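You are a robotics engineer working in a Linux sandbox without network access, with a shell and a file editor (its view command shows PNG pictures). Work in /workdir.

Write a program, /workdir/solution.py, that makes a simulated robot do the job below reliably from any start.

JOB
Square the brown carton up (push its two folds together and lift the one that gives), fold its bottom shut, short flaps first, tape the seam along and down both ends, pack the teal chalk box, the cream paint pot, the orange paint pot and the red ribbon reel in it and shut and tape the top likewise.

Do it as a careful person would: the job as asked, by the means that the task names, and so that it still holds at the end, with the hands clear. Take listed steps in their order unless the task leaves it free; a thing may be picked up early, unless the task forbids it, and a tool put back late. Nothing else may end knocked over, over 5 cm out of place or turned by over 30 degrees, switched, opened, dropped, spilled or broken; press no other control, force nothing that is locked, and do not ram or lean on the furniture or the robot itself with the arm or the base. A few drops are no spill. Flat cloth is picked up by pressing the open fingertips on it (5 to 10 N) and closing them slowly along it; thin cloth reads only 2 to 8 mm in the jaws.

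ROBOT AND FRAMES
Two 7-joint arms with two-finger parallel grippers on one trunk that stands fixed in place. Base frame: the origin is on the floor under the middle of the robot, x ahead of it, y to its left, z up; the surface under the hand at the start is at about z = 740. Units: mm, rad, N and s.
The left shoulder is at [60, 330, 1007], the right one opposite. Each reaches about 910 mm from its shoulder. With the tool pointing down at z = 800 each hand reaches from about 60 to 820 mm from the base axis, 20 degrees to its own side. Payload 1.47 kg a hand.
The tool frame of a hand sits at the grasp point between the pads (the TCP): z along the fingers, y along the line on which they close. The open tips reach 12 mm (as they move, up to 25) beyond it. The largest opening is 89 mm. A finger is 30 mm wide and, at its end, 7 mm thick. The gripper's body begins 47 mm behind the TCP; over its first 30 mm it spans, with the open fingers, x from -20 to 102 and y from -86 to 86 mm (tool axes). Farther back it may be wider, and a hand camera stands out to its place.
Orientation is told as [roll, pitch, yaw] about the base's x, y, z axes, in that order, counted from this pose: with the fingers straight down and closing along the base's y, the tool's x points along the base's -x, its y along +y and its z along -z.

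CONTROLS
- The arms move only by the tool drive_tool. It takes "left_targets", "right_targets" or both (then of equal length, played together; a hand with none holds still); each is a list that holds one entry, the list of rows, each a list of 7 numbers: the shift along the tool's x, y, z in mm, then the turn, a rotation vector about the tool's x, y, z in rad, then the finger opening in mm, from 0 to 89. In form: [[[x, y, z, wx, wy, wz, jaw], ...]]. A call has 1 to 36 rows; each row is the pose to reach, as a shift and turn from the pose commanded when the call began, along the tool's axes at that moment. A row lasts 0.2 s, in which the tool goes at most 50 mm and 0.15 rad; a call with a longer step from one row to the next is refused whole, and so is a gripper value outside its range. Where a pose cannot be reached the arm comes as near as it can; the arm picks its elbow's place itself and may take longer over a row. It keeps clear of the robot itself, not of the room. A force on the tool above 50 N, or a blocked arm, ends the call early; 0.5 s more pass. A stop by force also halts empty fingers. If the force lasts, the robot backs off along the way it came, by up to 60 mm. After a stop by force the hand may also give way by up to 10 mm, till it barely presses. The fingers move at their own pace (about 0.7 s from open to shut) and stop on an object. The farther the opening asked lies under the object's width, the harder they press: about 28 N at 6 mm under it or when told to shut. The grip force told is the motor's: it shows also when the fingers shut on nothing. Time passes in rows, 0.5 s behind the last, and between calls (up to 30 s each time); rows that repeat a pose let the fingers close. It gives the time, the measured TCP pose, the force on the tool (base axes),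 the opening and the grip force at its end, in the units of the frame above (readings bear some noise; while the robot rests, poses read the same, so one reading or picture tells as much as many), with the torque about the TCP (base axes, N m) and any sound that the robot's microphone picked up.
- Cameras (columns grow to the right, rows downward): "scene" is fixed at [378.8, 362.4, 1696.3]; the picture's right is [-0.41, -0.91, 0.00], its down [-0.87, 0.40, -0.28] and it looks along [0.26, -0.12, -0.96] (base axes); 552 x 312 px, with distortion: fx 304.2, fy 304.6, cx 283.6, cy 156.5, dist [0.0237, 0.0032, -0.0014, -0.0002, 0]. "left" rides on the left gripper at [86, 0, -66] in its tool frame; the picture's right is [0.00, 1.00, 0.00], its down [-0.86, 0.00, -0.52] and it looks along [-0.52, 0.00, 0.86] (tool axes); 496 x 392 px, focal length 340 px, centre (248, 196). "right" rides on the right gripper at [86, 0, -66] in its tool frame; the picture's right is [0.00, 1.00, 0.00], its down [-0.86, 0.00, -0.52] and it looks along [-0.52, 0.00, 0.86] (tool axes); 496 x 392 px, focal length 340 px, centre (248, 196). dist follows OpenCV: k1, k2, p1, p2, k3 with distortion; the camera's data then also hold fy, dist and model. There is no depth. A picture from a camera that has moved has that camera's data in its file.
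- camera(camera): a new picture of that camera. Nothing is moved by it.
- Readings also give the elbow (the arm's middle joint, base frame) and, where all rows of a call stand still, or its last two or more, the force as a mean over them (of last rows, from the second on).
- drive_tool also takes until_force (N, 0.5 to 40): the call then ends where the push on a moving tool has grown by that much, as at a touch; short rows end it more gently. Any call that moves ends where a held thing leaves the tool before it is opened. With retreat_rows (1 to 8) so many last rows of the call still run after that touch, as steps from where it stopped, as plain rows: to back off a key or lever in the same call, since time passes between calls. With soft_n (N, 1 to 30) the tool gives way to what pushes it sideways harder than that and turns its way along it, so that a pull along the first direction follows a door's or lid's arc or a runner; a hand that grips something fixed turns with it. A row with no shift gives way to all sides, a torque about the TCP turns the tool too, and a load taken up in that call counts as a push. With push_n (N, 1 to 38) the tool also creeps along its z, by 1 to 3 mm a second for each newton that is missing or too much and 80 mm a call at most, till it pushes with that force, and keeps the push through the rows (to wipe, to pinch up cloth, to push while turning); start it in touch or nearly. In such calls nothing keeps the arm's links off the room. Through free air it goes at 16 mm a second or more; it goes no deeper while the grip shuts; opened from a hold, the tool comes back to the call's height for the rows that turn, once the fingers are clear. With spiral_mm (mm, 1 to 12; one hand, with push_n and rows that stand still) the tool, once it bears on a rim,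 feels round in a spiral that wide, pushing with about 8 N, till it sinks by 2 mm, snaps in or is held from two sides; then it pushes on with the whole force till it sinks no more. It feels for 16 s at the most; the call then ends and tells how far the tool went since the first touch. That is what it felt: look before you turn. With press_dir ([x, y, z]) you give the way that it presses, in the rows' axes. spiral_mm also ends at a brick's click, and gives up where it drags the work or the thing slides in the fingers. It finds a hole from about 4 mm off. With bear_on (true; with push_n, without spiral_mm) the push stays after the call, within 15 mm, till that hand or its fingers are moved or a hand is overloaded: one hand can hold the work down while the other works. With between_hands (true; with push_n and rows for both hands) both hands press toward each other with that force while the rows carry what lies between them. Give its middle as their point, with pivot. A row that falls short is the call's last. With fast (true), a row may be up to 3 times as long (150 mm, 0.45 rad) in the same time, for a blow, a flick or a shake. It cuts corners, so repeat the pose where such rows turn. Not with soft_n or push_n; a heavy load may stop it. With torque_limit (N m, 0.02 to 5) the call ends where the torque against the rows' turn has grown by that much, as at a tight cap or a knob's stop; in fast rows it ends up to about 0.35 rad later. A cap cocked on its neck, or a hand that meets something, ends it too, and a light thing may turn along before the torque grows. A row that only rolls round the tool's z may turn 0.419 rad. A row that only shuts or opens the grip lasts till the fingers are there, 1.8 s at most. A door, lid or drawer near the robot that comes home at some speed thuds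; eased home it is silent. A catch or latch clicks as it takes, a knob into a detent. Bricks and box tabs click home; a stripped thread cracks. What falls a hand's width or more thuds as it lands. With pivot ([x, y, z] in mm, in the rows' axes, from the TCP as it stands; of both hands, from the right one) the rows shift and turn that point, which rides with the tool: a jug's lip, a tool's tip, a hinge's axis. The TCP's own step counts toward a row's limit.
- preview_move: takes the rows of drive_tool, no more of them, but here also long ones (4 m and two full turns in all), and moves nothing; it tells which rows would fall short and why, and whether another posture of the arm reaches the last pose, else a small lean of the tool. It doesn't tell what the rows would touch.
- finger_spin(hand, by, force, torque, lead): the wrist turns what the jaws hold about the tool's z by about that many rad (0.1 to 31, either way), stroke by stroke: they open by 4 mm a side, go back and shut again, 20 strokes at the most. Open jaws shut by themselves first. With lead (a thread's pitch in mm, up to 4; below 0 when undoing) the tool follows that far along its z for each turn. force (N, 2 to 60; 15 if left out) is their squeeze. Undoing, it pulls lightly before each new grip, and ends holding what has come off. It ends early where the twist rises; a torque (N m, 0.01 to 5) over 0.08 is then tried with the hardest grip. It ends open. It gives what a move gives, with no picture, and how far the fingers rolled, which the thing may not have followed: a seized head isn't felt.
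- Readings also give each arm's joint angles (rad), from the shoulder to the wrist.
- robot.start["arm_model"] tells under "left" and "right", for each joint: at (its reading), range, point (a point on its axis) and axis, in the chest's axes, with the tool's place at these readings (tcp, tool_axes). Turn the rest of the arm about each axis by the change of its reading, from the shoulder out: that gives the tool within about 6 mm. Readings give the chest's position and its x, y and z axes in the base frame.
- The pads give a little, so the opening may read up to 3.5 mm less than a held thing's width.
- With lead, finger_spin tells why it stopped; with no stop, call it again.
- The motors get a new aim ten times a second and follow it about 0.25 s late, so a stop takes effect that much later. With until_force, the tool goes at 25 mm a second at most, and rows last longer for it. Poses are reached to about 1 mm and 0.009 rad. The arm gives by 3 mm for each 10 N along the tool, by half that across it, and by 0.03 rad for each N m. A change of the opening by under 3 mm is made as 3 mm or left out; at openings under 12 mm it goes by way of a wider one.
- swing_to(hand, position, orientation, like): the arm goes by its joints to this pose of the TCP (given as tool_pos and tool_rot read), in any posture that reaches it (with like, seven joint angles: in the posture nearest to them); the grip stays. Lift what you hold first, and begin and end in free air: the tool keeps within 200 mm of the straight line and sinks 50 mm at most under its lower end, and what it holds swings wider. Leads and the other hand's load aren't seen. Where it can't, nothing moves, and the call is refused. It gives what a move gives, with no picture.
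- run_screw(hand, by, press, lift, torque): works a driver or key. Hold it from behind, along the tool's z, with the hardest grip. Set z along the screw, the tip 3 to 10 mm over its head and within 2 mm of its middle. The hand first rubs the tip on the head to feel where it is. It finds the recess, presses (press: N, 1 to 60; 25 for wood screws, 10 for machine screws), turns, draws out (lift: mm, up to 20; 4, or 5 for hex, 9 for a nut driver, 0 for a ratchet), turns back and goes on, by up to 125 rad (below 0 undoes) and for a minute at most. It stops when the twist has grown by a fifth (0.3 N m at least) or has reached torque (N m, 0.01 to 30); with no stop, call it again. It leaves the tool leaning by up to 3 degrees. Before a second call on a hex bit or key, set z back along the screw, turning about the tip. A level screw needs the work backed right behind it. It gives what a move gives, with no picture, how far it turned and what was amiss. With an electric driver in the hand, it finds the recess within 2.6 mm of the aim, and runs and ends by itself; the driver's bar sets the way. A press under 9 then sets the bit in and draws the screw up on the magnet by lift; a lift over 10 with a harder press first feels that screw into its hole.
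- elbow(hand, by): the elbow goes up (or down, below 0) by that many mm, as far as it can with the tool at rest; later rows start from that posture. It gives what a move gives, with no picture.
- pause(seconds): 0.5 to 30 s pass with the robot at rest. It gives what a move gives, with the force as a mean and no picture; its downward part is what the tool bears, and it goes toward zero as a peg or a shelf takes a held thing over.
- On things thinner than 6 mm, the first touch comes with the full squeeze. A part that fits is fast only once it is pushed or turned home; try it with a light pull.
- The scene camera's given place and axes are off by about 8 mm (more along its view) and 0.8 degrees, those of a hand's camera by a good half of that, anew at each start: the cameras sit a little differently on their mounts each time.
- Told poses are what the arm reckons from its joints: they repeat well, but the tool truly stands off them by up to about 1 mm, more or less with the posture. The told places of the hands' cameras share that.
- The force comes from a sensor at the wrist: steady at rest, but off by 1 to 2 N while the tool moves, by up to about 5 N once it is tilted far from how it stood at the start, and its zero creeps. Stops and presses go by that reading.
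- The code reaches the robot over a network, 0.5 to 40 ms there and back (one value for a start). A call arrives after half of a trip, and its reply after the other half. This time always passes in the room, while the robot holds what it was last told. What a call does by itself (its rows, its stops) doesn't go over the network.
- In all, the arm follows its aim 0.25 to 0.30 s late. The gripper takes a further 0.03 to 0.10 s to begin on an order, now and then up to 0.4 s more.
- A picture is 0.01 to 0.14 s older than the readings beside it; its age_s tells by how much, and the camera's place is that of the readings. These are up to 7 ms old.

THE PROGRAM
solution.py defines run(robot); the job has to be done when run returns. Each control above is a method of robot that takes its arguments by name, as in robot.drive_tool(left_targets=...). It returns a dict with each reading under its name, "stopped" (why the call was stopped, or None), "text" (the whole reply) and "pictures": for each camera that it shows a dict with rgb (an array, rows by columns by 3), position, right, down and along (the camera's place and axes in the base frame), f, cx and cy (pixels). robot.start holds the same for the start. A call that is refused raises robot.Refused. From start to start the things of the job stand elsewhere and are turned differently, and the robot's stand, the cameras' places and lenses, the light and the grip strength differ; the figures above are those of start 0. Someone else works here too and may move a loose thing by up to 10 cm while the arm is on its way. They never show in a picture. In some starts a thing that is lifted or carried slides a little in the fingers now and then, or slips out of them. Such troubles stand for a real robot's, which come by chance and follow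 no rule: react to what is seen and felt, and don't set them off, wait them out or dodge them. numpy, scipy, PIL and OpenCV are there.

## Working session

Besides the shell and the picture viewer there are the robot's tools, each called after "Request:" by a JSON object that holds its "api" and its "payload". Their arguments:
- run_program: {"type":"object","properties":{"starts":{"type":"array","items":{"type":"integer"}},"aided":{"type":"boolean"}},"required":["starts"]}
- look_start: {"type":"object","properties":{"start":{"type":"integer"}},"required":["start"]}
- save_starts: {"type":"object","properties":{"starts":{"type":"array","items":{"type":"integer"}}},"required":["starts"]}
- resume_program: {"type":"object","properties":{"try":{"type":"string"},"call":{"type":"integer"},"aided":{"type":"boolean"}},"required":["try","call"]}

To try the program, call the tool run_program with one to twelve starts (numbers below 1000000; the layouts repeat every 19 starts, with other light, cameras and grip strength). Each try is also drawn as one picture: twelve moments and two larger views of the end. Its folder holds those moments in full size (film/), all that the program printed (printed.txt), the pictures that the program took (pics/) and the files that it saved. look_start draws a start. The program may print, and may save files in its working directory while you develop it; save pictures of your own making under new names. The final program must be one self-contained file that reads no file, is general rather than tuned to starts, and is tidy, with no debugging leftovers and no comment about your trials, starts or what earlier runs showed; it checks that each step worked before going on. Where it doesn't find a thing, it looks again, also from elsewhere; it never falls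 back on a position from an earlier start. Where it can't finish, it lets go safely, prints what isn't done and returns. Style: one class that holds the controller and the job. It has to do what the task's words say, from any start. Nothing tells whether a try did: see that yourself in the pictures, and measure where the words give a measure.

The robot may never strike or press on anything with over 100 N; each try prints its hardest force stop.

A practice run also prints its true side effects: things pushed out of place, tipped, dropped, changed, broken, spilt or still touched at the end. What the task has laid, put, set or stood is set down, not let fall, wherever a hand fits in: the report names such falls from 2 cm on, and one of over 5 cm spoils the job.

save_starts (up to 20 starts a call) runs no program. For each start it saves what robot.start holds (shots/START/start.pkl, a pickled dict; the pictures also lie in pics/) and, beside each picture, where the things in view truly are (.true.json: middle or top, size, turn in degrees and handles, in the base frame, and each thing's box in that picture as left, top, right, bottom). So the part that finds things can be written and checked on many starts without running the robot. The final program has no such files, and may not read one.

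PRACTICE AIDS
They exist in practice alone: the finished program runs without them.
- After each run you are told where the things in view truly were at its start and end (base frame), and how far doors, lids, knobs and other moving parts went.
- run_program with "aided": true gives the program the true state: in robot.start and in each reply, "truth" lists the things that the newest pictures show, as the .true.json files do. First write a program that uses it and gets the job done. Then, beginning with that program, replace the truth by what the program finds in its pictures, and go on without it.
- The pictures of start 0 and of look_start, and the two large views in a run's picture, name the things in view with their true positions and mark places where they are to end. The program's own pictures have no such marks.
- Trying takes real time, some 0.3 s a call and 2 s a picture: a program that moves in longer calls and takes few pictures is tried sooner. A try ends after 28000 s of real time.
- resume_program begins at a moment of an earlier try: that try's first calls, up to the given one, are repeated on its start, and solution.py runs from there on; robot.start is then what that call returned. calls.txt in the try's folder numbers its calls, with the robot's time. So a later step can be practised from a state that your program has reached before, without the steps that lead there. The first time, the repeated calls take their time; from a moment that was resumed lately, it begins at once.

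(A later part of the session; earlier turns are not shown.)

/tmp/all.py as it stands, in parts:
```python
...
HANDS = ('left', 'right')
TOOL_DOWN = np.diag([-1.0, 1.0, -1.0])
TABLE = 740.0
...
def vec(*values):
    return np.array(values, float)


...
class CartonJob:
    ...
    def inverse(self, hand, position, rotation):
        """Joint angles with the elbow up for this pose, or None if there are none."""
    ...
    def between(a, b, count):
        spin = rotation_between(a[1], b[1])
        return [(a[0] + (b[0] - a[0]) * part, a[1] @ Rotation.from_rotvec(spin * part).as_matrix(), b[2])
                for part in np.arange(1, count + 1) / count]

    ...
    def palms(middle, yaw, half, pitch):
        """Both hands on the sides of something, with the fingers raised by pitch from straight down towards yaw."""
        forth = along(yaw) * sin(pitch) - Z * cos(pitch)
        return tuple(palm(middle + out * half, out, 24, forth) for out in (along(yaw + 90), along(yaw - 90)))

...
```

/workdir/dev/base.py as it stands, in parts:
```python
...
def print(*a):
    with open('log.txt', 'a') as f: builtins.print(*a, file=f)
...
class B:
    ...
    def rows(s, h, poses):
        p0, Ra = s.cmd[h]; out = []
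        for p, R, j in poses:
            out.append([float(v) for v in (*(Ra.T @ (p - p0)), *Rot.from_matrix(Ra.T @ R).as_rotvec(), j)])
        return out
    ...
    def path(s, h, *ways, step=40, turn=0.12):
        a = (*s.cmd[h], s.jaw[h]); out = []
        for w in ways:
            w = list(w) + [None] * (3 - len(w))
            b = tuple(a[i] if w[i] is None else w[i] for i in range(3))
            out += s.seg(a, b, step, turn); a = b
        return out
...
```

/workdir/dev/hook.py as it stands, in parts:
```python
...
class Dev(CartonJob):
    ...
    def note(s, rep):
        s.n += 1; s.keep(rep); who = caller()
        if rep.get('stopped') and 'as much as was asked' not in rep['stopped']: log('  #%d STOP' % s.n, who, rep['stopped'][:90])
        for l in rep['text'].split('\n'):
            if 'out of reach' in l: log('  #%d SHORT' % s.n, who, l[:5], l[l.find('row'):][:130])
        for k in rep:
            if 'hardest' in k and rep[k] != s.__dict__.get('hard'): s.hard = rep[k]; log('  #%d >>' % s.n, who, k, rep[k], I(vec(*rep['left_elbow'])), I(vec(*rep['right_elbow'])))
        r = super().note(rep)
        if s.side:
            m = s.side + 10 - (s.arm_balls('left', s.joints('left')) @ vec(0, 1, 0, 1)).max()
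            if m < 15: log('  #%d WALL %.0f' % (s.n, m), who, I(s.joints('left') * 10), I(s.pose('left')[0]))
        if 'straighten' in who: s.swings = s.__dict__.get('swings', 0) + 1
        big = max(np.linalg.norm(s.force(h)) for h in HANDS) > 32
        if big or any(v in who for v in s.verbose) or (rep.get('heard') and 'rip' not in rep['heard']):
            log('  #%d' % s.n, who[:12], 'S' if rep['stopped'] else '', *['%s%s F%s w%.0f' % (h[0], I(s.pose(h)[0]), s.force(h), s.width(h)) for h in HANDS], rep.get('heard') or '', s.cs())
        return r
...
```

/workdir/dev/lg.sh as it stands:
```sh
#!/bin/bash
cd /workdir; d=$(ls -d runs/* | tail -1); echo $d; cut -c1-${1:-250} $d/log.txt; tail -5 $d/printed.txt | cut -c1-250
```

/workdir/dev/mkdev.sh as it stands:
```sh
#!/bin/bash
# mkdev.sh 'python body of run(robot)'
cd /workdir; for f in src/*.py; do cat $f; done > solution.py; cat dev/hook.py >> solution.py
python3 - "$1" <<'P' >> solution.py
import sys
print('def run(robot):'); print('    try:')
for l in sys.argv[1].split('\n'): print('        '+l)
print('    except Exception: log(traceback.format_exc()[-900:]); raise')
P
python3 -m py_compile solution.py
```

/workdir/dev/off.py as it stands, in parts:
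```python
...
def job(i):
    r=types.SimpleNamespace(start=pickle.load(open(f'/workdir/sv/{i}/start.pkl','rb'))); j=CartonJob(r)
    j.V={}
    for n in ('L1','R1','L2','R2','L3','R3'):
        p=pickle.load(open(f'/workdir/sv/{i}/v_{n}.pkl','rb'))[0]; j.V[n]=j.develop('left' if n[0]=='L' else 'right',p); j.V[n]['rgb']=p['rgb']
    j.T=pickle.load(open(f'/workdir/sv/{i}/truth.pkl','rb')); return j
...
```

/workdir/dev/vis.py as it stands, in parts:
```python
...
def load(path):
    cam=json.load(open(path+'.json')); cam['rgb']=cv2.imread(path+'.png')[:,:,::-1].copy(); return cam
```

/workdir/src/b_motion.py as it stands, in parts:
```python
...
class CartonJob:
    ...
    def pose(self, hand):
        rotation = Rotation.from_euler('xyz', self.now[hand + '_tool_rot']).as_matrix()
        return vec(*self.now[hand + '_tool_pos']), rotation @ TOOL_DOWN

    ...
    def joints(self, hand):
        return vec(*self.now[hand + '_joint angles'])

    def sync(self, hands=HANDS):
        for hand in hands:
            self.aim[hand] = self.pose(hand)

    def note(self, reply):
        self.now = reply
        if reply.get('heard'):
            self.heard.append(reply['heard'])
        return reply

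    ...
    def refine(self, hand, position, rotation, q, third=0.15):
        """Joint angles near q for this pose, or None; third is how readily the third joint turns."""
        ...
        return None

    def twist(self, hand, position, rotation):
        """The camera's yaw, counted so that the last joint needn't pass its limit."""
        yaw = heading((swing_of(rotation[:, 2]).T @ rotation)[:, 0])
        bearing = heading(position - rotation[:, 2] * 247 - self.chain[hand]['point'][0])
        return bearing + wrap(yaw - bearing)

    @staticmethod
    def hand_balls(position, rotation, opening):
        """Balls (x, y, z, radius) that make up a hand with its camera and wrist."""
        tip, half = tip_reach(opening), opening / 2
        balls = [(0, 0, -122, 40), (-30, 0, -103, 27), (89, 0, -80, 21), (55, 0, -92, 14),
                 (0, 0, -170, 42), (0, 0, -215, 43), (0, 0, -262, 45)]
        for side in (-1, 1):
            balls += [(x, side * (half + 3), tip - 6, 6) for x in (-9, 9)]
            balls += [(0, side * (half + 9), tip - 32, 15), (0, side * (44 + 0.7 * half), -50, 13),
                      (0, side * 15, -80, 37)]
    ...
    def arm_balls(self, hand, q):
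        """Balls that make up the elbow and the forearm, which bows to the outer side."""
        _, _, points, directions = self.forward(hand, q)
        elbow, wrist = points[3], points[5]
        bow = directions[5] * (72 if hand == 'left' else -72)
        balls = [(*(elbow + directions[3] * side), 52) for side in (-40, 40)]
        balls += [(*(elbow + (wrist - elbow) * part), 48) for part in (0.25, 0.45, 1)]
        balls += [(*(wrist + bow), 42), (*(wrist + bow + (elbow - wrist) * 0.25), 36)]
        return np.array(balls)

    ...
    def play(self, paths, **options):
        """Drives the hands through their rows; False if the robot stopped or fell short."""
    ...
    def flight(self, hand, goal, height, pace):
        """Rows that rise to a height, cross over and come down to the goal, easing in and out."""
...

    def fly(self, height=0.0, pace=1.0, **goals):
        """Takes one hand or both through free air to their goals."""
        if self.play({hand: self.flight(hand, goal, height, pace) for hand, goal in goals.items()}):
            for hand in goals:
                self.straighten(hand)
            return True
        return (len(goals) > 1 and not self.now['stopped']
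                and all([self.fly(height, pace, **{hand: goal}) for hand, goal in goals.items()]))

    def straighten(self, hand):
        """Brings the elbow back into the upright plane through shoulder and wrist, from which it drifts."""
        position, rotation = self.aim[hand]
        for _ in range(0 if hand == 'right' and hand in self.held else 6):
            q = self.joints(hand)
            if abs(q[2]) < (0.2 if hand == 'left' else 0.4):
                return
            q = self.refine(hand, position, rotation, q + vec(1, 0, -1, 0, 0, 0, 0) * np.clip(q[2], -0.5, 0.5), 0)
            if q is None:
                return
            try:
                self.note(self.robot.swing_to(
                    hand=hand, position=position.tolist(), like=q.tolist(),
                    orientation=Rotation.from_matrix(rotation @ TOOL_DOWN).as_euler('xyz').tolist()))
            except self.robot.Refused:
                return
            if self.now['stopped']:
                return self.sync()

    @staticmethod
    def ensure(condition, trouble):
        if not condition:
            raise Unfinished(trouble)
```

```bash
cd /workdir && python3 - <<'P'
import re
s=open('src/b_motion.py').read()
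s=s.replace("""        balls = [(*(elbow + directions[3] * side), 52) for side in (-40, 40)]
""","""        across = directions[3] * np.sign(directions[3][1])
        balls = [(*(elbow + across * side), 52) for side in ((-40, 62) if hand == 'left' else (-62, 40))]
""")
a=s.index("    def fly(self"); b=s.index("    @staticmethod\n    def ensure")
s=s[:a]+'''    def fly(self, height=0.0, pace=1.0, **goals):
        """Takes one hand or both through free air to their goals."""
        paths = {hand: self.flight(hand, goal, height, pace) for hand, goal in goals.items()}
        if 'left' in paths:
            self.set_elbow('left', paths['left'])
        if self.play(paths):
            for hand in goals:
                self.set_elbow(hand)
            return True
        return (len(goals) > 1 and not self.now['stopped']
                and all([self.fly(height, pace, **{hand: goal}) for hand, goal in goals.items()]))

    def wall_room(self, q):
        """The gap between the left arm and the wall."""
        return (self.side or 475) + 10 - (self.arm_balls('left', q) @ (0, 1, 0, 1)).max()

    def postures(self, hand, position, rotation, q):
        """Chains of joint angles that lead from q to other places of the elbow, with the tool at rest."""
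        yield [q]
        for sense in (-1, 1):
            chain = [q]
            while chain[-1][2] * sense < 1.1:
                further = self.refine(hand, position, rotation, chain[-1] + vec(-1, 0, 1, 0, 0, 0, 0) * 0.2 * sense, 0)
                if further is None or np.abs(further - chain[-1]).max() > 0.6:
                    break
                chain = chain + [further]
                yield chain

    def set_elbow(self, hand, rows=()):
        """Swings the elbow, which drifts, to where it keeps off the wall and stays about upright through the rows."""
        position, rotation = self.aim[hand]

        def merit(chain):
            course = chain[-1:]
            for row in rows:
                q = self.refine(hand, *row[:2], course[-1], 1)
                course.append(course[-1] if q is None else q)
            room = min(40, *map(self.wall_room, course)) if hand == 'left' else 0
            return room - 10 * max(0.2, abs(course[-1][2])) - 0.5 * len(chain) + 3 * (len(chain) == 1)

        if hand == 'right' and hand in self.held or merit([self.joints(hand)]) > (34 if hand == 'left' else -4):
            return
        chain = max(self.postures(hand, position, rotation, self.joints(hand)), key=merit)
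        for q in chain[1:][::-2][::-1]:
            try:
                self.note(self.robot.swing_to(
                    hand=hand, position=position.tolist(), like=q.tolist(),
                    orientation=Rotation.from_matrix(rotation @ TOOL_DOWN).as_euler('xyz').tolist()))
            except self.robot.Refused:
                return
            self.ensure(not self.now['stopped'], "the arm met something")

'''+s[b:]
open('src/b_motion.py','w').write(s)
s=open('dev/hook.py').read()
s=s.replace("if 'straighten' in who","if 'set_elbow' in who")
s=s.replace("m = s.side + 10 - (s.arm_balls('left', s.joints('left')) @ vec(0, 1, 0, 1)).max()","m = s.wall_room(s.joints('left'))").replace("if m < 15:","if m < 20:")
open('dev/hook.py','w').write(s)
P
cat > dev/t11.py <<'P'
from off import *
np.set_printoptions(precision=2)
j=job(1); j.side=475
def rd(n): return pickle.load(open(f'/workdir/runs/052_start1/v_{n}.pkl','rb'))[2]
class R:
    Refused=Exception
    def swing_to(s,hand,position,like,orientation):
        n=dict(j.now); n[hand+'_joint angles']=like; n['stopped']=None; print('     swing',vec(*like)); return n
j.robot=R()
import glob,os
names=[os.path.basename(f)[2:6] for f in sorted(glob.glob('/workdir/runs/052_start1/v_*l.pkl'))]
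j.now=dict(rd(names[0])); j.sync()
for b in names[1:]:
    A=j.now; j.now=rd(b); goal=(*j.pose('left'),89); B=j.now; j.now=A; j.sync()
    t=time.time(); rows=j.flight('left',goal,1080,1); j.set_elbow('left',rows); q=j.joints('left'); m=[]
    for r in rows:
        q2=j.refine('left',*r[:2],q,1); q=q if q2 is None else q2; m.append(j.wall_room(q))
    j.now=dict(B); j.now['left_joint angles']=q; j.sync(); j.set_elbow('left')
    print(b,goal[0].round(),'min %.0f end %.0f'%(min(m),j.wall_room(j.joints('left'))),j.joints('left'),'%.1fs'%(time.time()-t))
P
cd dev && python3 t11.py
```

```text
     swing [-0.01 -0.08  0.24  1.78  0.02  1.45  1.8 ]
     swing [ 0.41 -0.08 -0.16  1.78 -0.01  1.45  1.83]
008l [ 494.    4. 1080.] min 47 end 123 [ 0.57  0.24  0.09  1.42 -0.02  1.49 -0.91] 0.2s
010l [454. 115. 899.] min 44 end 65 [ 0.51 -0.08  0.03  2.38 -0.14  0.69  0.63] 0.0s
     swing [ 0.3  -0.08  0.23  2.38 -0.12  0.69  0.61]
     swing [-0.1  -0.09  0.63  2.38 -0.06  0.69  0.57]
012l [ 388.  300. 1062.] min 63 end 63 [-0.07 -0.93  0.14  2.65  0.12  0.94 -0.01] 0.1s
014l [ 578.  300. 1062.] min 54 end 54 [-0.16 -0.21  0.21  2.16  0.02  0.71  0.04] 0.0s
035l [ 396.  164. 1050.] min 54 end 98 [-0.28 -0.49  0.55  2.2   0.35  1.34  1.89] 0.0s
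038l [430. 229. 890.] min 74 end 74 [-0.3  -0.22  0.52  2.49  0.26  0.85  1.58] 0.0s
066l [ 401.  144. 1121.] min 75 end 95 [-0.3  -0.42  0.57  1.95  0.31  1.52  1.97] 0.0s
069l [430. 160. 889.] min 78 end 78 [-0.29 -0.16  0.67  2.42  0.25  0.82  1.77] 0.0s
078l [ 403.  109. 1092.] min 80 end 96 [-0.28 -0.38  0.66  1.98  0.32  1.43  2.05] 0.0s
081l [432. 157. 890.] min 78 end 78 [-0.29 -0.14  0.68  2.41  0.24  0.83  1.78] 0.0s
109l [424. 120. 921.] min 79 end 82 [-0.24 -0.2   0.66  2.37  0.42  0.9   1.66] 0.0s
114l [423. 123. 991.] min 83 end 88 [-0.26 -0.29  0.65  2.22  0.34  1.14  1.74] 0.0s
142l [ 423.  120. 1078.] min 87 end 87 [-0.27 -0.34  0.58  2.03  0.39  1.36  1.77] 0.0s
147l [ 424.  140. 1052.] min 86 end 87 [-0.28 -0.34  0.57  2.09  0.35  1.32  1.74] 0.0s
155l [ 426.  148. 1075.] min 86 end 86 [-0.29 -0.34  0.56  2.03  0.33  1.39  1.74] 0.0s
160l [ 430.  167. 1045.] min 85 end 86 [-0.3  -0.33  0.56  2.1   0.3   1.33  1.71] 0.0s
168l [ 422.  162. 1078.] min 85 end 90 [-0.31 -0.35  0.58  2.02  0.27  1.42  1.84] 0.0s
173l [ 426.  173. 1054.] min 89 end 89 [-0.31 -0.35  0.58  2.08  0.26  1.36  1.79] 0.0s
181l [ 428.  179. 1061.] min 88 end 88 [-0.32 -0.34  0.57  2.05  0.24  1.39  1.78] 0.0s
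186l [ 431.  188. 1037.] min 86 end 87 [-0.32 -0.33  0.56  2.11  0.24  1.33  1.74] 0.0s
194l [ 423.  176. 1077.] min 86 end 90 [-0.33 -0.36  0.57  2.02  0.25  1.44  1.84] 0.0s
199l [ 426.  183. 1052.] min 88 end 89 [-0.32 -0.35  0.57  2.08  0.24  1.37  1.79] 0.0s
207l [ 415.  166. 1077.] min 88 end 94 [-0.32 -0.38  0.59  2.03  0.26  1.43  1.89] 0.0s
```

```bash
cd /workdir && dev/mkdev.sh "j=Dev(robot); j.verbose=('bend_past','roll_over'); j.work()"
```

```text
(no output)
```

Request:
{"api": "run_program", "payload": {"starts": [1], "aided": true}}

```text
start 1: the program ran to its end; ended at 205 s after 101 calls; force stops 0; side effects: none; picture: runs/053_start1/film.png
truly, at the start (base frame, mm): brown carton middle [499.0, 70.0, 742.0], turned -95.0 degrees; teal chalk box middle [579.0, 355.0, 752.0], turned 55.0 degrees; brown carton inside top [457.0, 73.0, 819.0], turned -95.0 degrees; cream paint pot middle [490.0, 285.0, 767.0], turned 79.0 degrees; orange paint pot middle [388.0, 333.0, 767.0], turned 154.0 degrees; red ribbon reel middle [592.0, 251.0, 755.0], turned 109.0 degrees; brown carton back wall middle [487.0, -80.0, 751.0], turned to 178.0 degrees (shut 90.0, open 0.0); brown carton back bottom flap middle [401.0, -73.0, 751.0], turned to 0.0 degrees (shut 90.0, open 0.0); brown carton back top flap middle [573.0, -87.0, 751.0], turned to 0.0 degrees (shut 90.0, open 0.0); brown carton front bottom flap middle [413.0, 76.0, 742.0], turned to -0.0 degrees (shut 90.0, open 0.0); brown carton left wall middle [502.0, 105.0, 748.0], turned to 2.0 degrees (shut 90.0, open 0.0); brown carton left bottom flap middle [420.0, 111.0, 748.0], turned to 0.0 degrees (shut 90.0, open 0.0); brown carton front top flap middle [585.0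, 63.0, 742.0], turned to -0.0 degrees (shut 90.0, open 0.0); red tape gun middle [459.0, -300.0, 769.0], turned 14.0 degrees; brown carton left top flap middle [584.0, 98.0, 748.0], turned to 0.0 degrees (shut 90.0, open 0.0); carton leaflet middle [784.0, 4.0, 873.0], turned -85.0 degrees
truly, at the end (base frame, mm): brown carton middle [380.0, -38.0, 864.0], turned -87.0 degrees; teal chalk box middle [579.0, 355.0, 752.0], turned 55.0 degrees; brown carton inside top [456.0, -34.0, 906.0], turned -87.0 degrees; cream paint pot middle [490.0, 285.0, 767.0], turned 79.0 degrees; orange paint pot middle [388.0, 333.0, 767.0], turned 154.0 degrees; red ribbon reel middle [592.0, 251.0, 755.0], turned 109.0 degrees; brown carton left bottom flap middle [451.0, 68.0, 946.0], turned to 0.4 degrees (shut 90.0, open 0.0); brown carton front bottom flap middle [379.0, -38.0, 950.0], turned to -1.4 degrees (shut 90.0, open 0.0); brown carton back bottom flap middle [534.0, -50.0, 950.0], turned to -1.4 degrees (shut 90.0, open 0.0); brown carton right bottom flap middle [462.0, -139.0, 943.0], turned to 25.6 degrees (shut 90.0, open 0.0); brown carton left wall middle [451.0, 68.0, 864.0], turned to 82.4 degrees (shut 90.0, open 0.0); brown carton back wall middle [533.0, -50.0, 864.0], turned to 97.6 degrees (shut 90.0, open 0.0); brown carton right wall middle [461.0, -156.0, 864.0], turned to 82.4 degrees (shut 90.0, open 0.0); brown carton left top flap middle [451.0, 68.0, 782.0], turned to 0.0 degrees (shut 90.0, open 0.0); brown carton front top flap middle [380.0, -38.0, 778.0], turned to 0.5 degrees (shut 90.0, open 0.0); brown carton back top flap middle [532.0, -50.0, 778.0], turned to 1.3 degrees (shut 90.0, open 0.0)
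truly, parts that move: brown carton back wall turns from 90 (shut) to 0 (open) degrees: 178 at the start, 45.7 to 178 on the way, 97.6 at the end; brown carton back bottom flap turns from 90 (shut) to 0 (open) degrees: 0 at the start, -2.5 to 0 on the way, -1.4 at the end; brown carton back top flap turns from 90 (shut) to 0 (open) degrees: 0 at the start, -1 to 1.6 on the way, 1.3 at the end; brown carton front bottom flap turns from 90 (shut) to 0 (open) degrees: -0 at the start, -3.5 to -0 on the way, -1.4 at the end; brown carton left wall turns from 90 (shut) to 0 (open) degrees: 2 at the start, 2 to 134.3 on the way, 82.4 at the end; brown carton left bottom flap turns from 90 (shut) to 0 (open) degrees: 0 at the start, -0.2 to 0.5 on the way, 0.4 at the end; brown carton front top flap turns from 90 (shut) to 0 (open) degrees: -0 at the start, -0 to 0.5 on the way, 0.5 at the end; brown carton left top flap turns from 90 (shut) to 0 (open) degrees: 0 at the start, 0 to 0 on the way, 0 at the end
Stopped: the carton isn't as it should be. Not done: creasing the short flaps, shutting the bottom, taping the bottom, turning it over, packing, shutting the top, taping the top.
```

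```bash
cd /workdir && dev/lg.sh 200
```

```text
runs/053_start1
#26 survey [492.4  -5.4 -94.6   2. ] 236.0 474.0 (692.0, -6.0, 6) tea[-1  0 -1] cre[0 0 0] ora[-1  0  0] red[-1  0  0] gun[ 0 -1  0]
#26 place_for_blank [420.  24. -90.]
#40 find_carton lying_tube [426.5  22.  -91.2   2.1] [0.98] C[428  97 742] y-91 t0 lW=2
#40 place_for_blank [426.5  22.  -91.2]
#52 take_folds 372.4100136763463 0.87
  #56 bend_past_sq  l[428  79 942] F[-0.3 -0.1 -0.3] w0 r[ 424 -130  910] F[-0.9 -2.2  7.5] w61  C[428   9 742] y-91 t0 lW=86
  #57 bend_past_sq  l[429  79 921] F[-1.6  0.6  4.1] w0 r[ 424 -131  910] F[-0.8 -3.   7.4] w61  C[428   9 742] y-91 t0 lW=86
  #58 bend_past_sq  l[429  79 921] F[-2.2  0.2  6.7] w0 r[ 424 -131  910] F[-0.7 -2.9  7.2] w61  C[428   9 742] y-91 t0 lW=86
  #59 bend_past_sq  l[429  79 921] F[-3.4  0.7  9.1] w0 r[ 424 -131  910] F[-0.6 -3.3  7.2] w61  C[428   9 742] y-91 t0 lW=86
  #60 bend_past_sq  l[429  78 921] F[-4.4  1.2 11.7] w0 r[ 424 -131  910] F[-0.7 -3.7  7.4] w61  C[428   9 742] y-91 t0 lW=86
  #61 bend_past_sq  l[429  77 921] F[-3.  -2.  10.2] w0 r[ 422 -171  965] F[ 0.  -0.1 -0.1] w60  C[428   9 742] y-91 t0 lW=85
  #62 bend_past_sq  l[431 204 852] F[0.1 0.6 0.8] w0 r[ 422 -171  965] F[-0.2  0.  -0.3] w60  C[428 -10 778] y-91 t19 lW=134
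  #63 bend_past_sq  l[431 204 854] F[-0.3 -0.1  0.4] w0 r[ 422 -171  965] F[-0.2  0.  -0.5] w60  C[428  -9 781] y-91 t21 lW=132
  #64 bend_past_sq  l[429 114 899] F[-0.4  1.5  2.7] w0 r[ 422 -171  965] F[ 0.1  0.2 -0.3] w60  C[427 -47 742] y-91 t0 lW=122
  #65 bend_past_sq  l[429 113 923] F[ 0.2  0.  -0.3] w0 r[ 422 -171  965] F[-0.2 -0.1 -0.4] w60  C[427 -47 742] y-91 t0 lW=87
#69 find_carton lying_tube [426.  -55.6 -91.3  83.2] [0.19, 0.87] lW=84
#69 place_for_carton [455.  45. -25.]
  #70 roll_over<st  l[424 114 981] F[0.4 0.5 0.2] w60 r[ 418 -225  981] F[ 0.4 -0.6  0. ] w60  lW=84
  #71 roll_over<st  l[418 106 826] F[ 0.3  0.6 -0.2] w60 r[ 411 -217  826] F[ 0.5 -1.1  0.2] w60  lW=84
  #72 roll_over<st  l[418  81 826] F[ 0.2  2.3 -0.5] w60 r[ 412 -192  827] F[ 0.8 -2.1  0.1] w60  lW=87
  #73 roll_over<st  l[418  80 826] F[0.7 9.1 1.6] w60 r[ 412 -190  826] F[ 0.2 -9.3  1.8] w60  lW=90
  #74 roll_over<st  l[464 181 880] F[-0.1  9.1 -0.4] w60 r[463 -90 879] F[ 0.3 -9.6 -0.7] w60  lW=89
  #75 roll_over<st  l[463 182 876] F[ 0.1 -0.9  0.1] w60 r[462 -93 875] F[ 0.2  0.2 -0.5] w60  lW=89
  #76 roll_over<st  l[455 215 998] F[ 0.  -0.2 -0.2] w60 r[ 455 -124  998] F[ 0.2 -0.1 -0.6] w60  lW=89
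#76 roll_over True
  #77 SHORT find_carton<stand_up right row 7 (row 7: joint 1, 6 at its end (1 is at the shoulder); short by 9.0 mm and 0.035 rad)
  #79 SHORT find_carton<stand_up right row 2 (row 2: joint 1, 6 at its end (1 is at the shoulder); short by 9.0 mm and 0.035 rad)
#81 find_carton standing_tube [455.5  45.8 -90.1  89.5   4.    1.2] [0.68, 0.68] C[379  46 864] y-90 t90 lW=89
  #86 SHORT find_carton<crease_short_flaps right row 3 (row 3: joint 1 at its end (1 is at the shoulder); short by 9.0 mm and 0.0 rad)
  #88 SHORT find_carton<crease_short_flaps right row 2 (row 2: joint 1, 6 at its end (1 is at the shoulder); short by 15.0 mm and 0.0 rad)
  #91 SHORT find_carton<crease_short_flaps right row 2 (row 2: joint 1, 6 at its end (1 is at the shoulder); short by 15.0 mm and 0.017 rad)
  #93 SHORT find_carton<crease_short_flaps right row 2 (row 2: joint 1, 6 at its end (1 is at the shoulder); short by 7.0 mm and 0.017 rad)
  #96 SHORT find_carton<crease_short_flaps right row 2 (row 2: joint 1, 6 at its end (1 is at the shoulder); short by 7.0 mm and 0.052 rad)
  #98 SHORT find_carton<crease_short_flaps right row 2 (row 2: joint 1, 6 at its end (1 is at the shoulder); short by 7.0 mm and 0.052 rad)
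#100 find_carton RAISED Unfinished("the carton isn't as it should be") C[380 -38 864] y-87 t90 bB=-1 bT=1 fB=-1 lW=82 rB=26
  #101 SHORT rise<let_go right row 1 (row 1: joint 1, 6 at its end (1 is at the shoulder); short by 16.0 mm and 0.0 rad)
Stopped: the carton isn't as it should be. Not done: creasing the short flaps, shutting the bottom, taping the bottom, turning it over, packing, shutting the top, taping the top.
```

View /workdir/runs/053_start1/film.png

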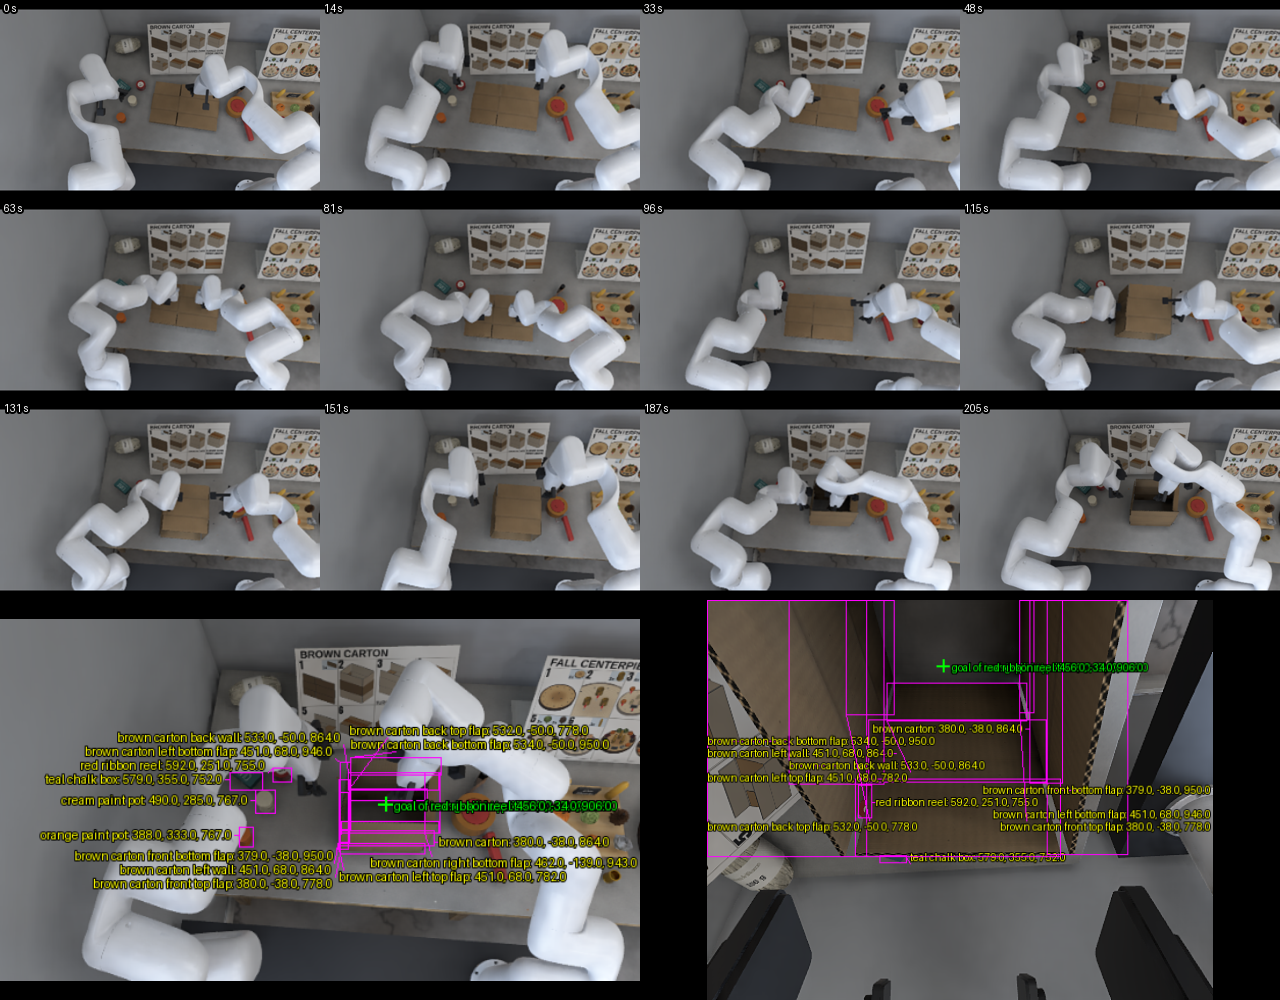

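```bash
cd /workdir/dev && cat > t12.py <<'P'
from off import *
np.set_printoptions(precision=2)
j=job(1)
for h in HANDS: print(h, j.chain[h]['range'], j.chain[h]['point'][0], j.chain[h]['axis'][0], j.chain[h]['at'])
import glob,os
for f in sorted(glob.glob('/workdir/runs/053_start1/v_*r.pkl')):
    j.now=pickle.load(open(f,'rb'))[2]; print(os.path.basename(f), j.joints('right'), j.pose('right')[0].round(), j.joints('left'))
P
python3 t12.py; sed -n 68,84p ../runs/053_start1/calls.txt | cut -c1-150
```

```text
left [[-3.05 -2.02 -3.05 -0.05 -3.05 -1.66 -3.05]
 [ 3.05  2.06  3.05  3.16  3.05  3.11  3.05]] [  60.   329.9 1007.1] [ 0.  0. -1.] [-0.73 -0.65  0.51  2.17  0.3   1.56  2.83]
right [[-3.05 -2.02 -3.05 -0.05 -3.05 -1.66 -3.05]
 [ 3.05  2.06  3.05  3.16  3.05  3.11  3.05]] [  60.  -330.1 1007.1] [0. 0. 1.] [ 0.48 -0.01  0.09  1.94  0.    1.21 -2.56]
v_003r.pkl [ 0.39  0.04  0.06  1.65 -0.    1.46  2.02] [ 500. -120. 1090.] [-0.73 -0.65  0.51  2.17  0.3   1.56  2.83]
v_020r.pkl [ 0.83  0.07 -0.33  1.64  0.02  1.43 -1.07] [ 495.  -86. 1080.] [-0.24 -0.21  0.29  2.16  0.05  0.72  0.02]
v_022r.pkl [ 0.76 -0.11 -0.23  2.35 -0.16  0.76  0.64] [ 455. -116.  920.] [-0.24 -0.21  0.29  2.16  0.05  0.72  0.02]
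v_024r.pkl [ 0.79  0.04 -0.26  1.87 -0.31  0.84  0.71] [ 578.  -66. 1062.] [-0.24 -0.21  0.29  2.16  0.05  0.72  0.02]
v_026r.pkl [ 0.62 -0.68 -0.47  2.46 -0.49  0.87  0.41] [ 468. -316. 1062.] [-0.24 -0.21  0.29  2.16  0.05  0.72  0.02]
v_040r.pkl [ 0.83 -0.17 -0.34  1.99  0.04  1.28  1.88] [ 444. -116. 1050.] [-0.33 -0.5   0.59  2.19  0.37  1.35  1.87]
v_045r.pkl [ 0.52 -0.21 -0.24  2.54  0.29  0.75 -1.48] [ 422. -186.  887.] [-0.35 -0.23  0.58  2.48  0.28  0.85  1.58]
v_069r.pkl [ 0.18 -0.15  0.2   1.77  0.13  1.5   1.77] [ 452. -136. 1122.] [-0.5  -0.49  0.69  1.94  0.41  1.55  1.89]
v_081r.pkl [ 3.06 -0.64 -2.07  0.93  2.77 -1.65 -0.9 ] [ 466. -109. 1123.] [-0.28 -0.33  0.38  1.9   0.36  1.52  1.74]
v_090r.pkl [ 3.06 -1.   -1.4   1.17  2.14 -1.65 -0.33] [ 455.  -32. 1066.] [-0.15 -0.21  0.41  2.09  0.52  1.2   1.56]
v_095r.pkl [ 3.06 -0.94 -1.45  1.12  2.21 -1.66 -0.35] [ 450.  -37. 1084.] [-0.15 -0.24  0.41  2.1   0.53  1.22  1.63]
v_100r.pkl [ 3.06 -0.92 -1.46  1.13  2.23 -1.66 -0.29] [ 445.  -38. 1087.] [-0.14 -0.21  0.42  2.08  0.52  1.2   1.57]
68 151.0 s camera
69 151.0 s camera
70 154.3 s drive_tool
71 157.2 s drive_tool
72 158.8 s drive_tool
73 160.7 s drive_tool
74 166.9 s drive_tool
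75 168.9 s drive_tool
76 171.6 s drive_tool
77 173.9 s drive_tool
78 175.6 s drive_tool
79 176.6 s drive_tool
80 176.6 s camera
81 176.6 s camera
82 179.4 s drive_tool
83 180.5 s drive_tool
84 187.5 s drive_tool
```

```bash
cd /workdir/dev && cat > t13.py <<'P'
from off import *
np.set_printoptions(precision=2)
j=job(1); j.side=475
j.now=pickle.load(open('/workdir/runs/053_start1/v_069r.pkl','rb'))[2]; j.sync()
start=vec(426,-55.6,TABLE+78,-1.3); end=vec(455,45,864,0); up=vec(0,0,1,0)
hold=lambda at,p,g: j.palms(at[:3],at[3],113.5+g,p)
for i,h in enumerate(HANDS):
    rows=j.flight(h,hold(start+up*150,20,35)[i],1050,1); q=j.joints(h)
    high=[vec(*at[:2],TABLE+155,at[3]) for at in (start,end)]
    ways=[hold(start+up*50,55,27),hold(start,55,27),hold(start,55,-2)]+[hold(high[0]+(high[1]-high[0])*k/18,55-5*k,-2) for k in range(0,19,3)]+[hold(end,-35,-2),hold(end+up*120,0,35)]
    for r in rows: q=j.refine(h,*r[:2],q,1)
    a=rows[-1]; print(h,q)
    for w in ways:
        for r in j.between(a,w[i],20): q=j.refine(h,*r[:2],q,1)
        a=w[i]; print('  ',a[0].round(),q, j.inverse(h,*a[:2]))
P
python3 t13.py
```

```text
left [-0.24 -0.56  0.64  2.57  0.94  0.76  1.26]
   [419. 106. 876.] [-0.56 -0.64  1.34  2.77  2.8   0.49 -0.35] [ 0.27  0.2   0.36  2.98  0.14 -1.06  1.77]
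   [419. 106. 826.] [-0.82 -0.65  1.64  2.77  2.97  0.64 -0.45] [ 0.3   0.51  0.31  2.9   0.13 -1.28  1.71]
   [418.  77. 826.] [-0.82 -0.7   1.71  2.7   3.01  0.57 -0.41] [ 0.4   0.51  0.33  2.85  0.24 -1.25  1.72]
   [418.  77. 903.] [-0.47 -0.62  1.3   2.68  2.77  0.35 -0.31] [ 0.14  0.07  0.63  2.95  0.3  -0.9   1.75]
   [425.  94. 905.] [-0.11 -0.29  0.86  2.6   2.21  0.1   0.03] [ 0.86 -0.21 -0.32  2.92 -0.01 -0.37  1.94]
   [432. 110. 907.] [ 0.01 -0.31  0.58  2.68  1.16  0.31  1.03] [ 0.65 -0.28 -0.07  2.72  0.81  0.16  1.27]
   [440. 127. 908.] [-0.16 -0.24  0.55  2.53  0.8   0.65  1.3 ] [ 0.39 -0.21  0.    2.55  0.63  0.57  1.42]
   [448. 144. 909.] [-0.25 -0.08  0.51  2.33  0.59  0.94  1.47] [ 0.25 -0.07  0.01  2.34  0.55  0.92  1.5 ]
   [455. 161. 908.] [-0.29  0.14  0.47  2.1   0.44  1.21  1.61] [0.16 0.12 0.01 2.1  0.5  1.24 1.57]
   [463. 177. 906.] [-0.29  0.36  0.44  1.86  0.36  1.48  1.74] [0.09 0.34 0.01 1.85 0.47 1.53 1.65]
   [463. 177. 875.] [-0.28  0.41  0.43  1.89  0.35  1.41  1.72] [0.09 0.38 0.01 1.88 0.48 1.46 1.62]
   [455. 214. 998.] [-0.36 -0.27  0.39  2.26  0.57  1.19  1.36] [ 0.06 -0.25  0.01  2.27  0.47  1.14  1.44]
right [ 0.2  -0.62 -0.06  2.71  0.51  0.71  1.33]Traceback (most recent call last):
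  File "/workdir/dev/t13.py", line 14, in <module>
    for r in j.between(a,w[i],20): q=j.refine(h,*r[:2],q,1)
                                     ~~~~~~~~^^^^^^^^^^^^^^
  File "all", line 316, in refine
  File "all", line 304, in forward
TypeError: unsupported operand type(s) for -: 'NoneType' and 'float'
```

```bash
cd /workdir/dev && cat > t13.py <<'P'
from off import *
np.set_printoptions(precision=2)
j=job(1); j.side=475
up=vec(0,0,1,0)
def sim(h,q,rows):
    C=[q]
    for r in rows:
        q=j.refine(h,*r[:2],C[-1],1)
        if q is None: return None
        C.append(q)
    return np.array(C)
for P0 in (55,45,35):
 for start,end,half,ht in ((vec(420,-55,TABLE+78,0),vec(455,45,864,0),113.5,155),(vec(445,45,864,-25),vec(445,45,853,-5),78.5,180),(vec(445,45,853,-5),vec(445,45,791,-5),78.5,175)):
  hold=lambda at,p,g: j.palms(at[:3],at[3],half+g,p)
  for i,h in enumerate(HANDS):
    high=[vec(*at[:2],TABLE+ht,at[3]) for at in (start,end)]
    ways=[hold(start+up*150,20,35),hold(start+up*50,P0,27),hold(start,P0,27),hold(start,P0,-2)]+[hold(high[0]+(high[1]-high[0])*k/18,P0-5*k,-2) for k in range(0,19,3)]+[hold(end,P0-90,-2),hold(end+up*120,0,35)]
    rows=[r for a,b in zip(ways,ways[1:]) for r in j.between(a[i],b[i],6)]
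    q=j.inverse(h,*ways[0][i][:2]); out=[]
    for ch in sorted(j.postures(h,*ways[0][i][:2],q),key=lambda c:c[-1][2]):
        C=sim(h,ch[-1],rows)
        out.append('%4.1f:'%ch[-1][2]+('  -- ' if C is None else '%5.2f'%C[:,5].min()))
    print(P0,h[0],' '.join(out))
P
python3 t13.py
```

```text
55 l -1.0:  --  -0.8:  --  -0.6:-1.34 -0.4:-1.30 -0.2:-1.28 -0.0:-1.27  0.2:  --   0.4:  --   0.6:  --   0.8: 0.17
55 r -1.0: 0.24 -0.8:  --  -0.6:  --  -0.4:  --  -0.2:  --   0.0:  --   0.2:-0.10  0.4: 0.13  0.6: 0.33  0.8: 0.75
55 l -1.2:-0.48 -1.0:-0.44 -0.8:-0.49 -0.6:  --  -0.4: 0.29 -0.2: 0.38  0.0: 0.44  0.2: 0.49  0.4: 0.54  0.6: 0.60  0.8: 0.68  1.0: 0.74
55 r -0.2:  --  -0.0:-0.22  0.2:-0.22  0.4:-0.22  0.6:-0.23  0.8:-0.28
55 l -1.0:-1.15 -0.8:-1.26 -0.6:-1.05 -0.4:-1.06 -0.2:-1.10  0.0:  --   0.2: 0.04  0.4: 0.16  0.6: 0.29  0.8: 0.57
55 r -1.0:  --  -0.8:  --  -0.6:-0.96 -0.4:-0.95 -0.2:-0.96 -0.0:-1.21  0.2:-1.11  0.4:  --   0.6:  --   0.8:  -- 
45 l -1.0:  --  -0.8:-0.96 -0.6:-0.95 -0.4:-0.94 -0.2:-0.95 -0.0:-0.98  0.2:  --   0.4:  --   0.6:-0.05  0.8: 0.15
45 r -1.0: 0.24 -0.8:  --  -0.6:  --  -0.4:  --  -0.2:  --   0.0:  --   0.2:-0.05  0.4: 0.19  0.6: 0.43  0.8: 0.84
45 l -1.2:-0.21 -1.0:-0.20 -0.8:-0.22 -0.6: 0.22 -0.4: 0.37 -0.2: 0.44  0.0: 0.49  0.2: 0.52  0.4: 0.54  0.6: 0.56  0.8: 0.58  1.0: 0.65
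45 r -0.2:  --  -0.0:-0.21  0.2:-0.21  0.4:-0.21  0.6:-0.21  0.8:-0.25
45 l -1.0:-0.81 -0.8:-0.68 -0.6:-0.67 -0.4:-0.69 -0.2:-0.77  0.0:  --   0.2: 0.06  0.4: 0.19  0.6: 0.33  0.8: 0.63
45 r -1.0:  --  -0.8:-0.74 -0.6:-0.72 -0.4:-0.70 -0.2:-0.83 -0.0:-0.76  0.2:-0.74  0.4:  --   0.6:  --   0.8:  -- 
35 l -1.0:  --  -0.8:-0.60 -0.6:-0.61 -0.4:-0.63 -0.2:  --  -0.0:-0.62  0.2:  --   0.4:  --   0.6:  --   0.8: 0.17
35 r -1.0: 0.22 -0.8:-0.55 -0.6:-0.52 -0.4:-0.53 -0.2:-0.58  0.0:  --   0.2: 0.11  0.4: 0.28  0.6: 0.45  0.8: 0.92
35 l -1.2: 0.07 -1.0: 0.06 -0.8: 0.20 -0.6: 0.40 -0.4: 0.45 -0.2: 0.48  0.0: 0.49  0.2: 0.50  0.4: 0.51  0.6: 0.53  0.8: 0.55  1.0: 0.63
35 r -0.2:-0.14 -0.0:-0.14  0.2:-0.14  0.4:-0.14  0.6:-0.14  0.8:-0.13
35 l -1.0:-0.39 -0.8:-0.32 -0.6:-0.32 -0.4:-0.34 -0.2:-0.41  0.0: 0.05  0.2: 0.16  0.4: 0.22  0.6: 0.29  0.8: 0.63
35 r -1.0:  --  -0.8:-0.42 -0.6:-0.43 -0.4:-0.42 -0.2:-0.42 -0.0:-0.42  0.2:  --   0.4:  --   0.6:  --   0.8:-0.13
```

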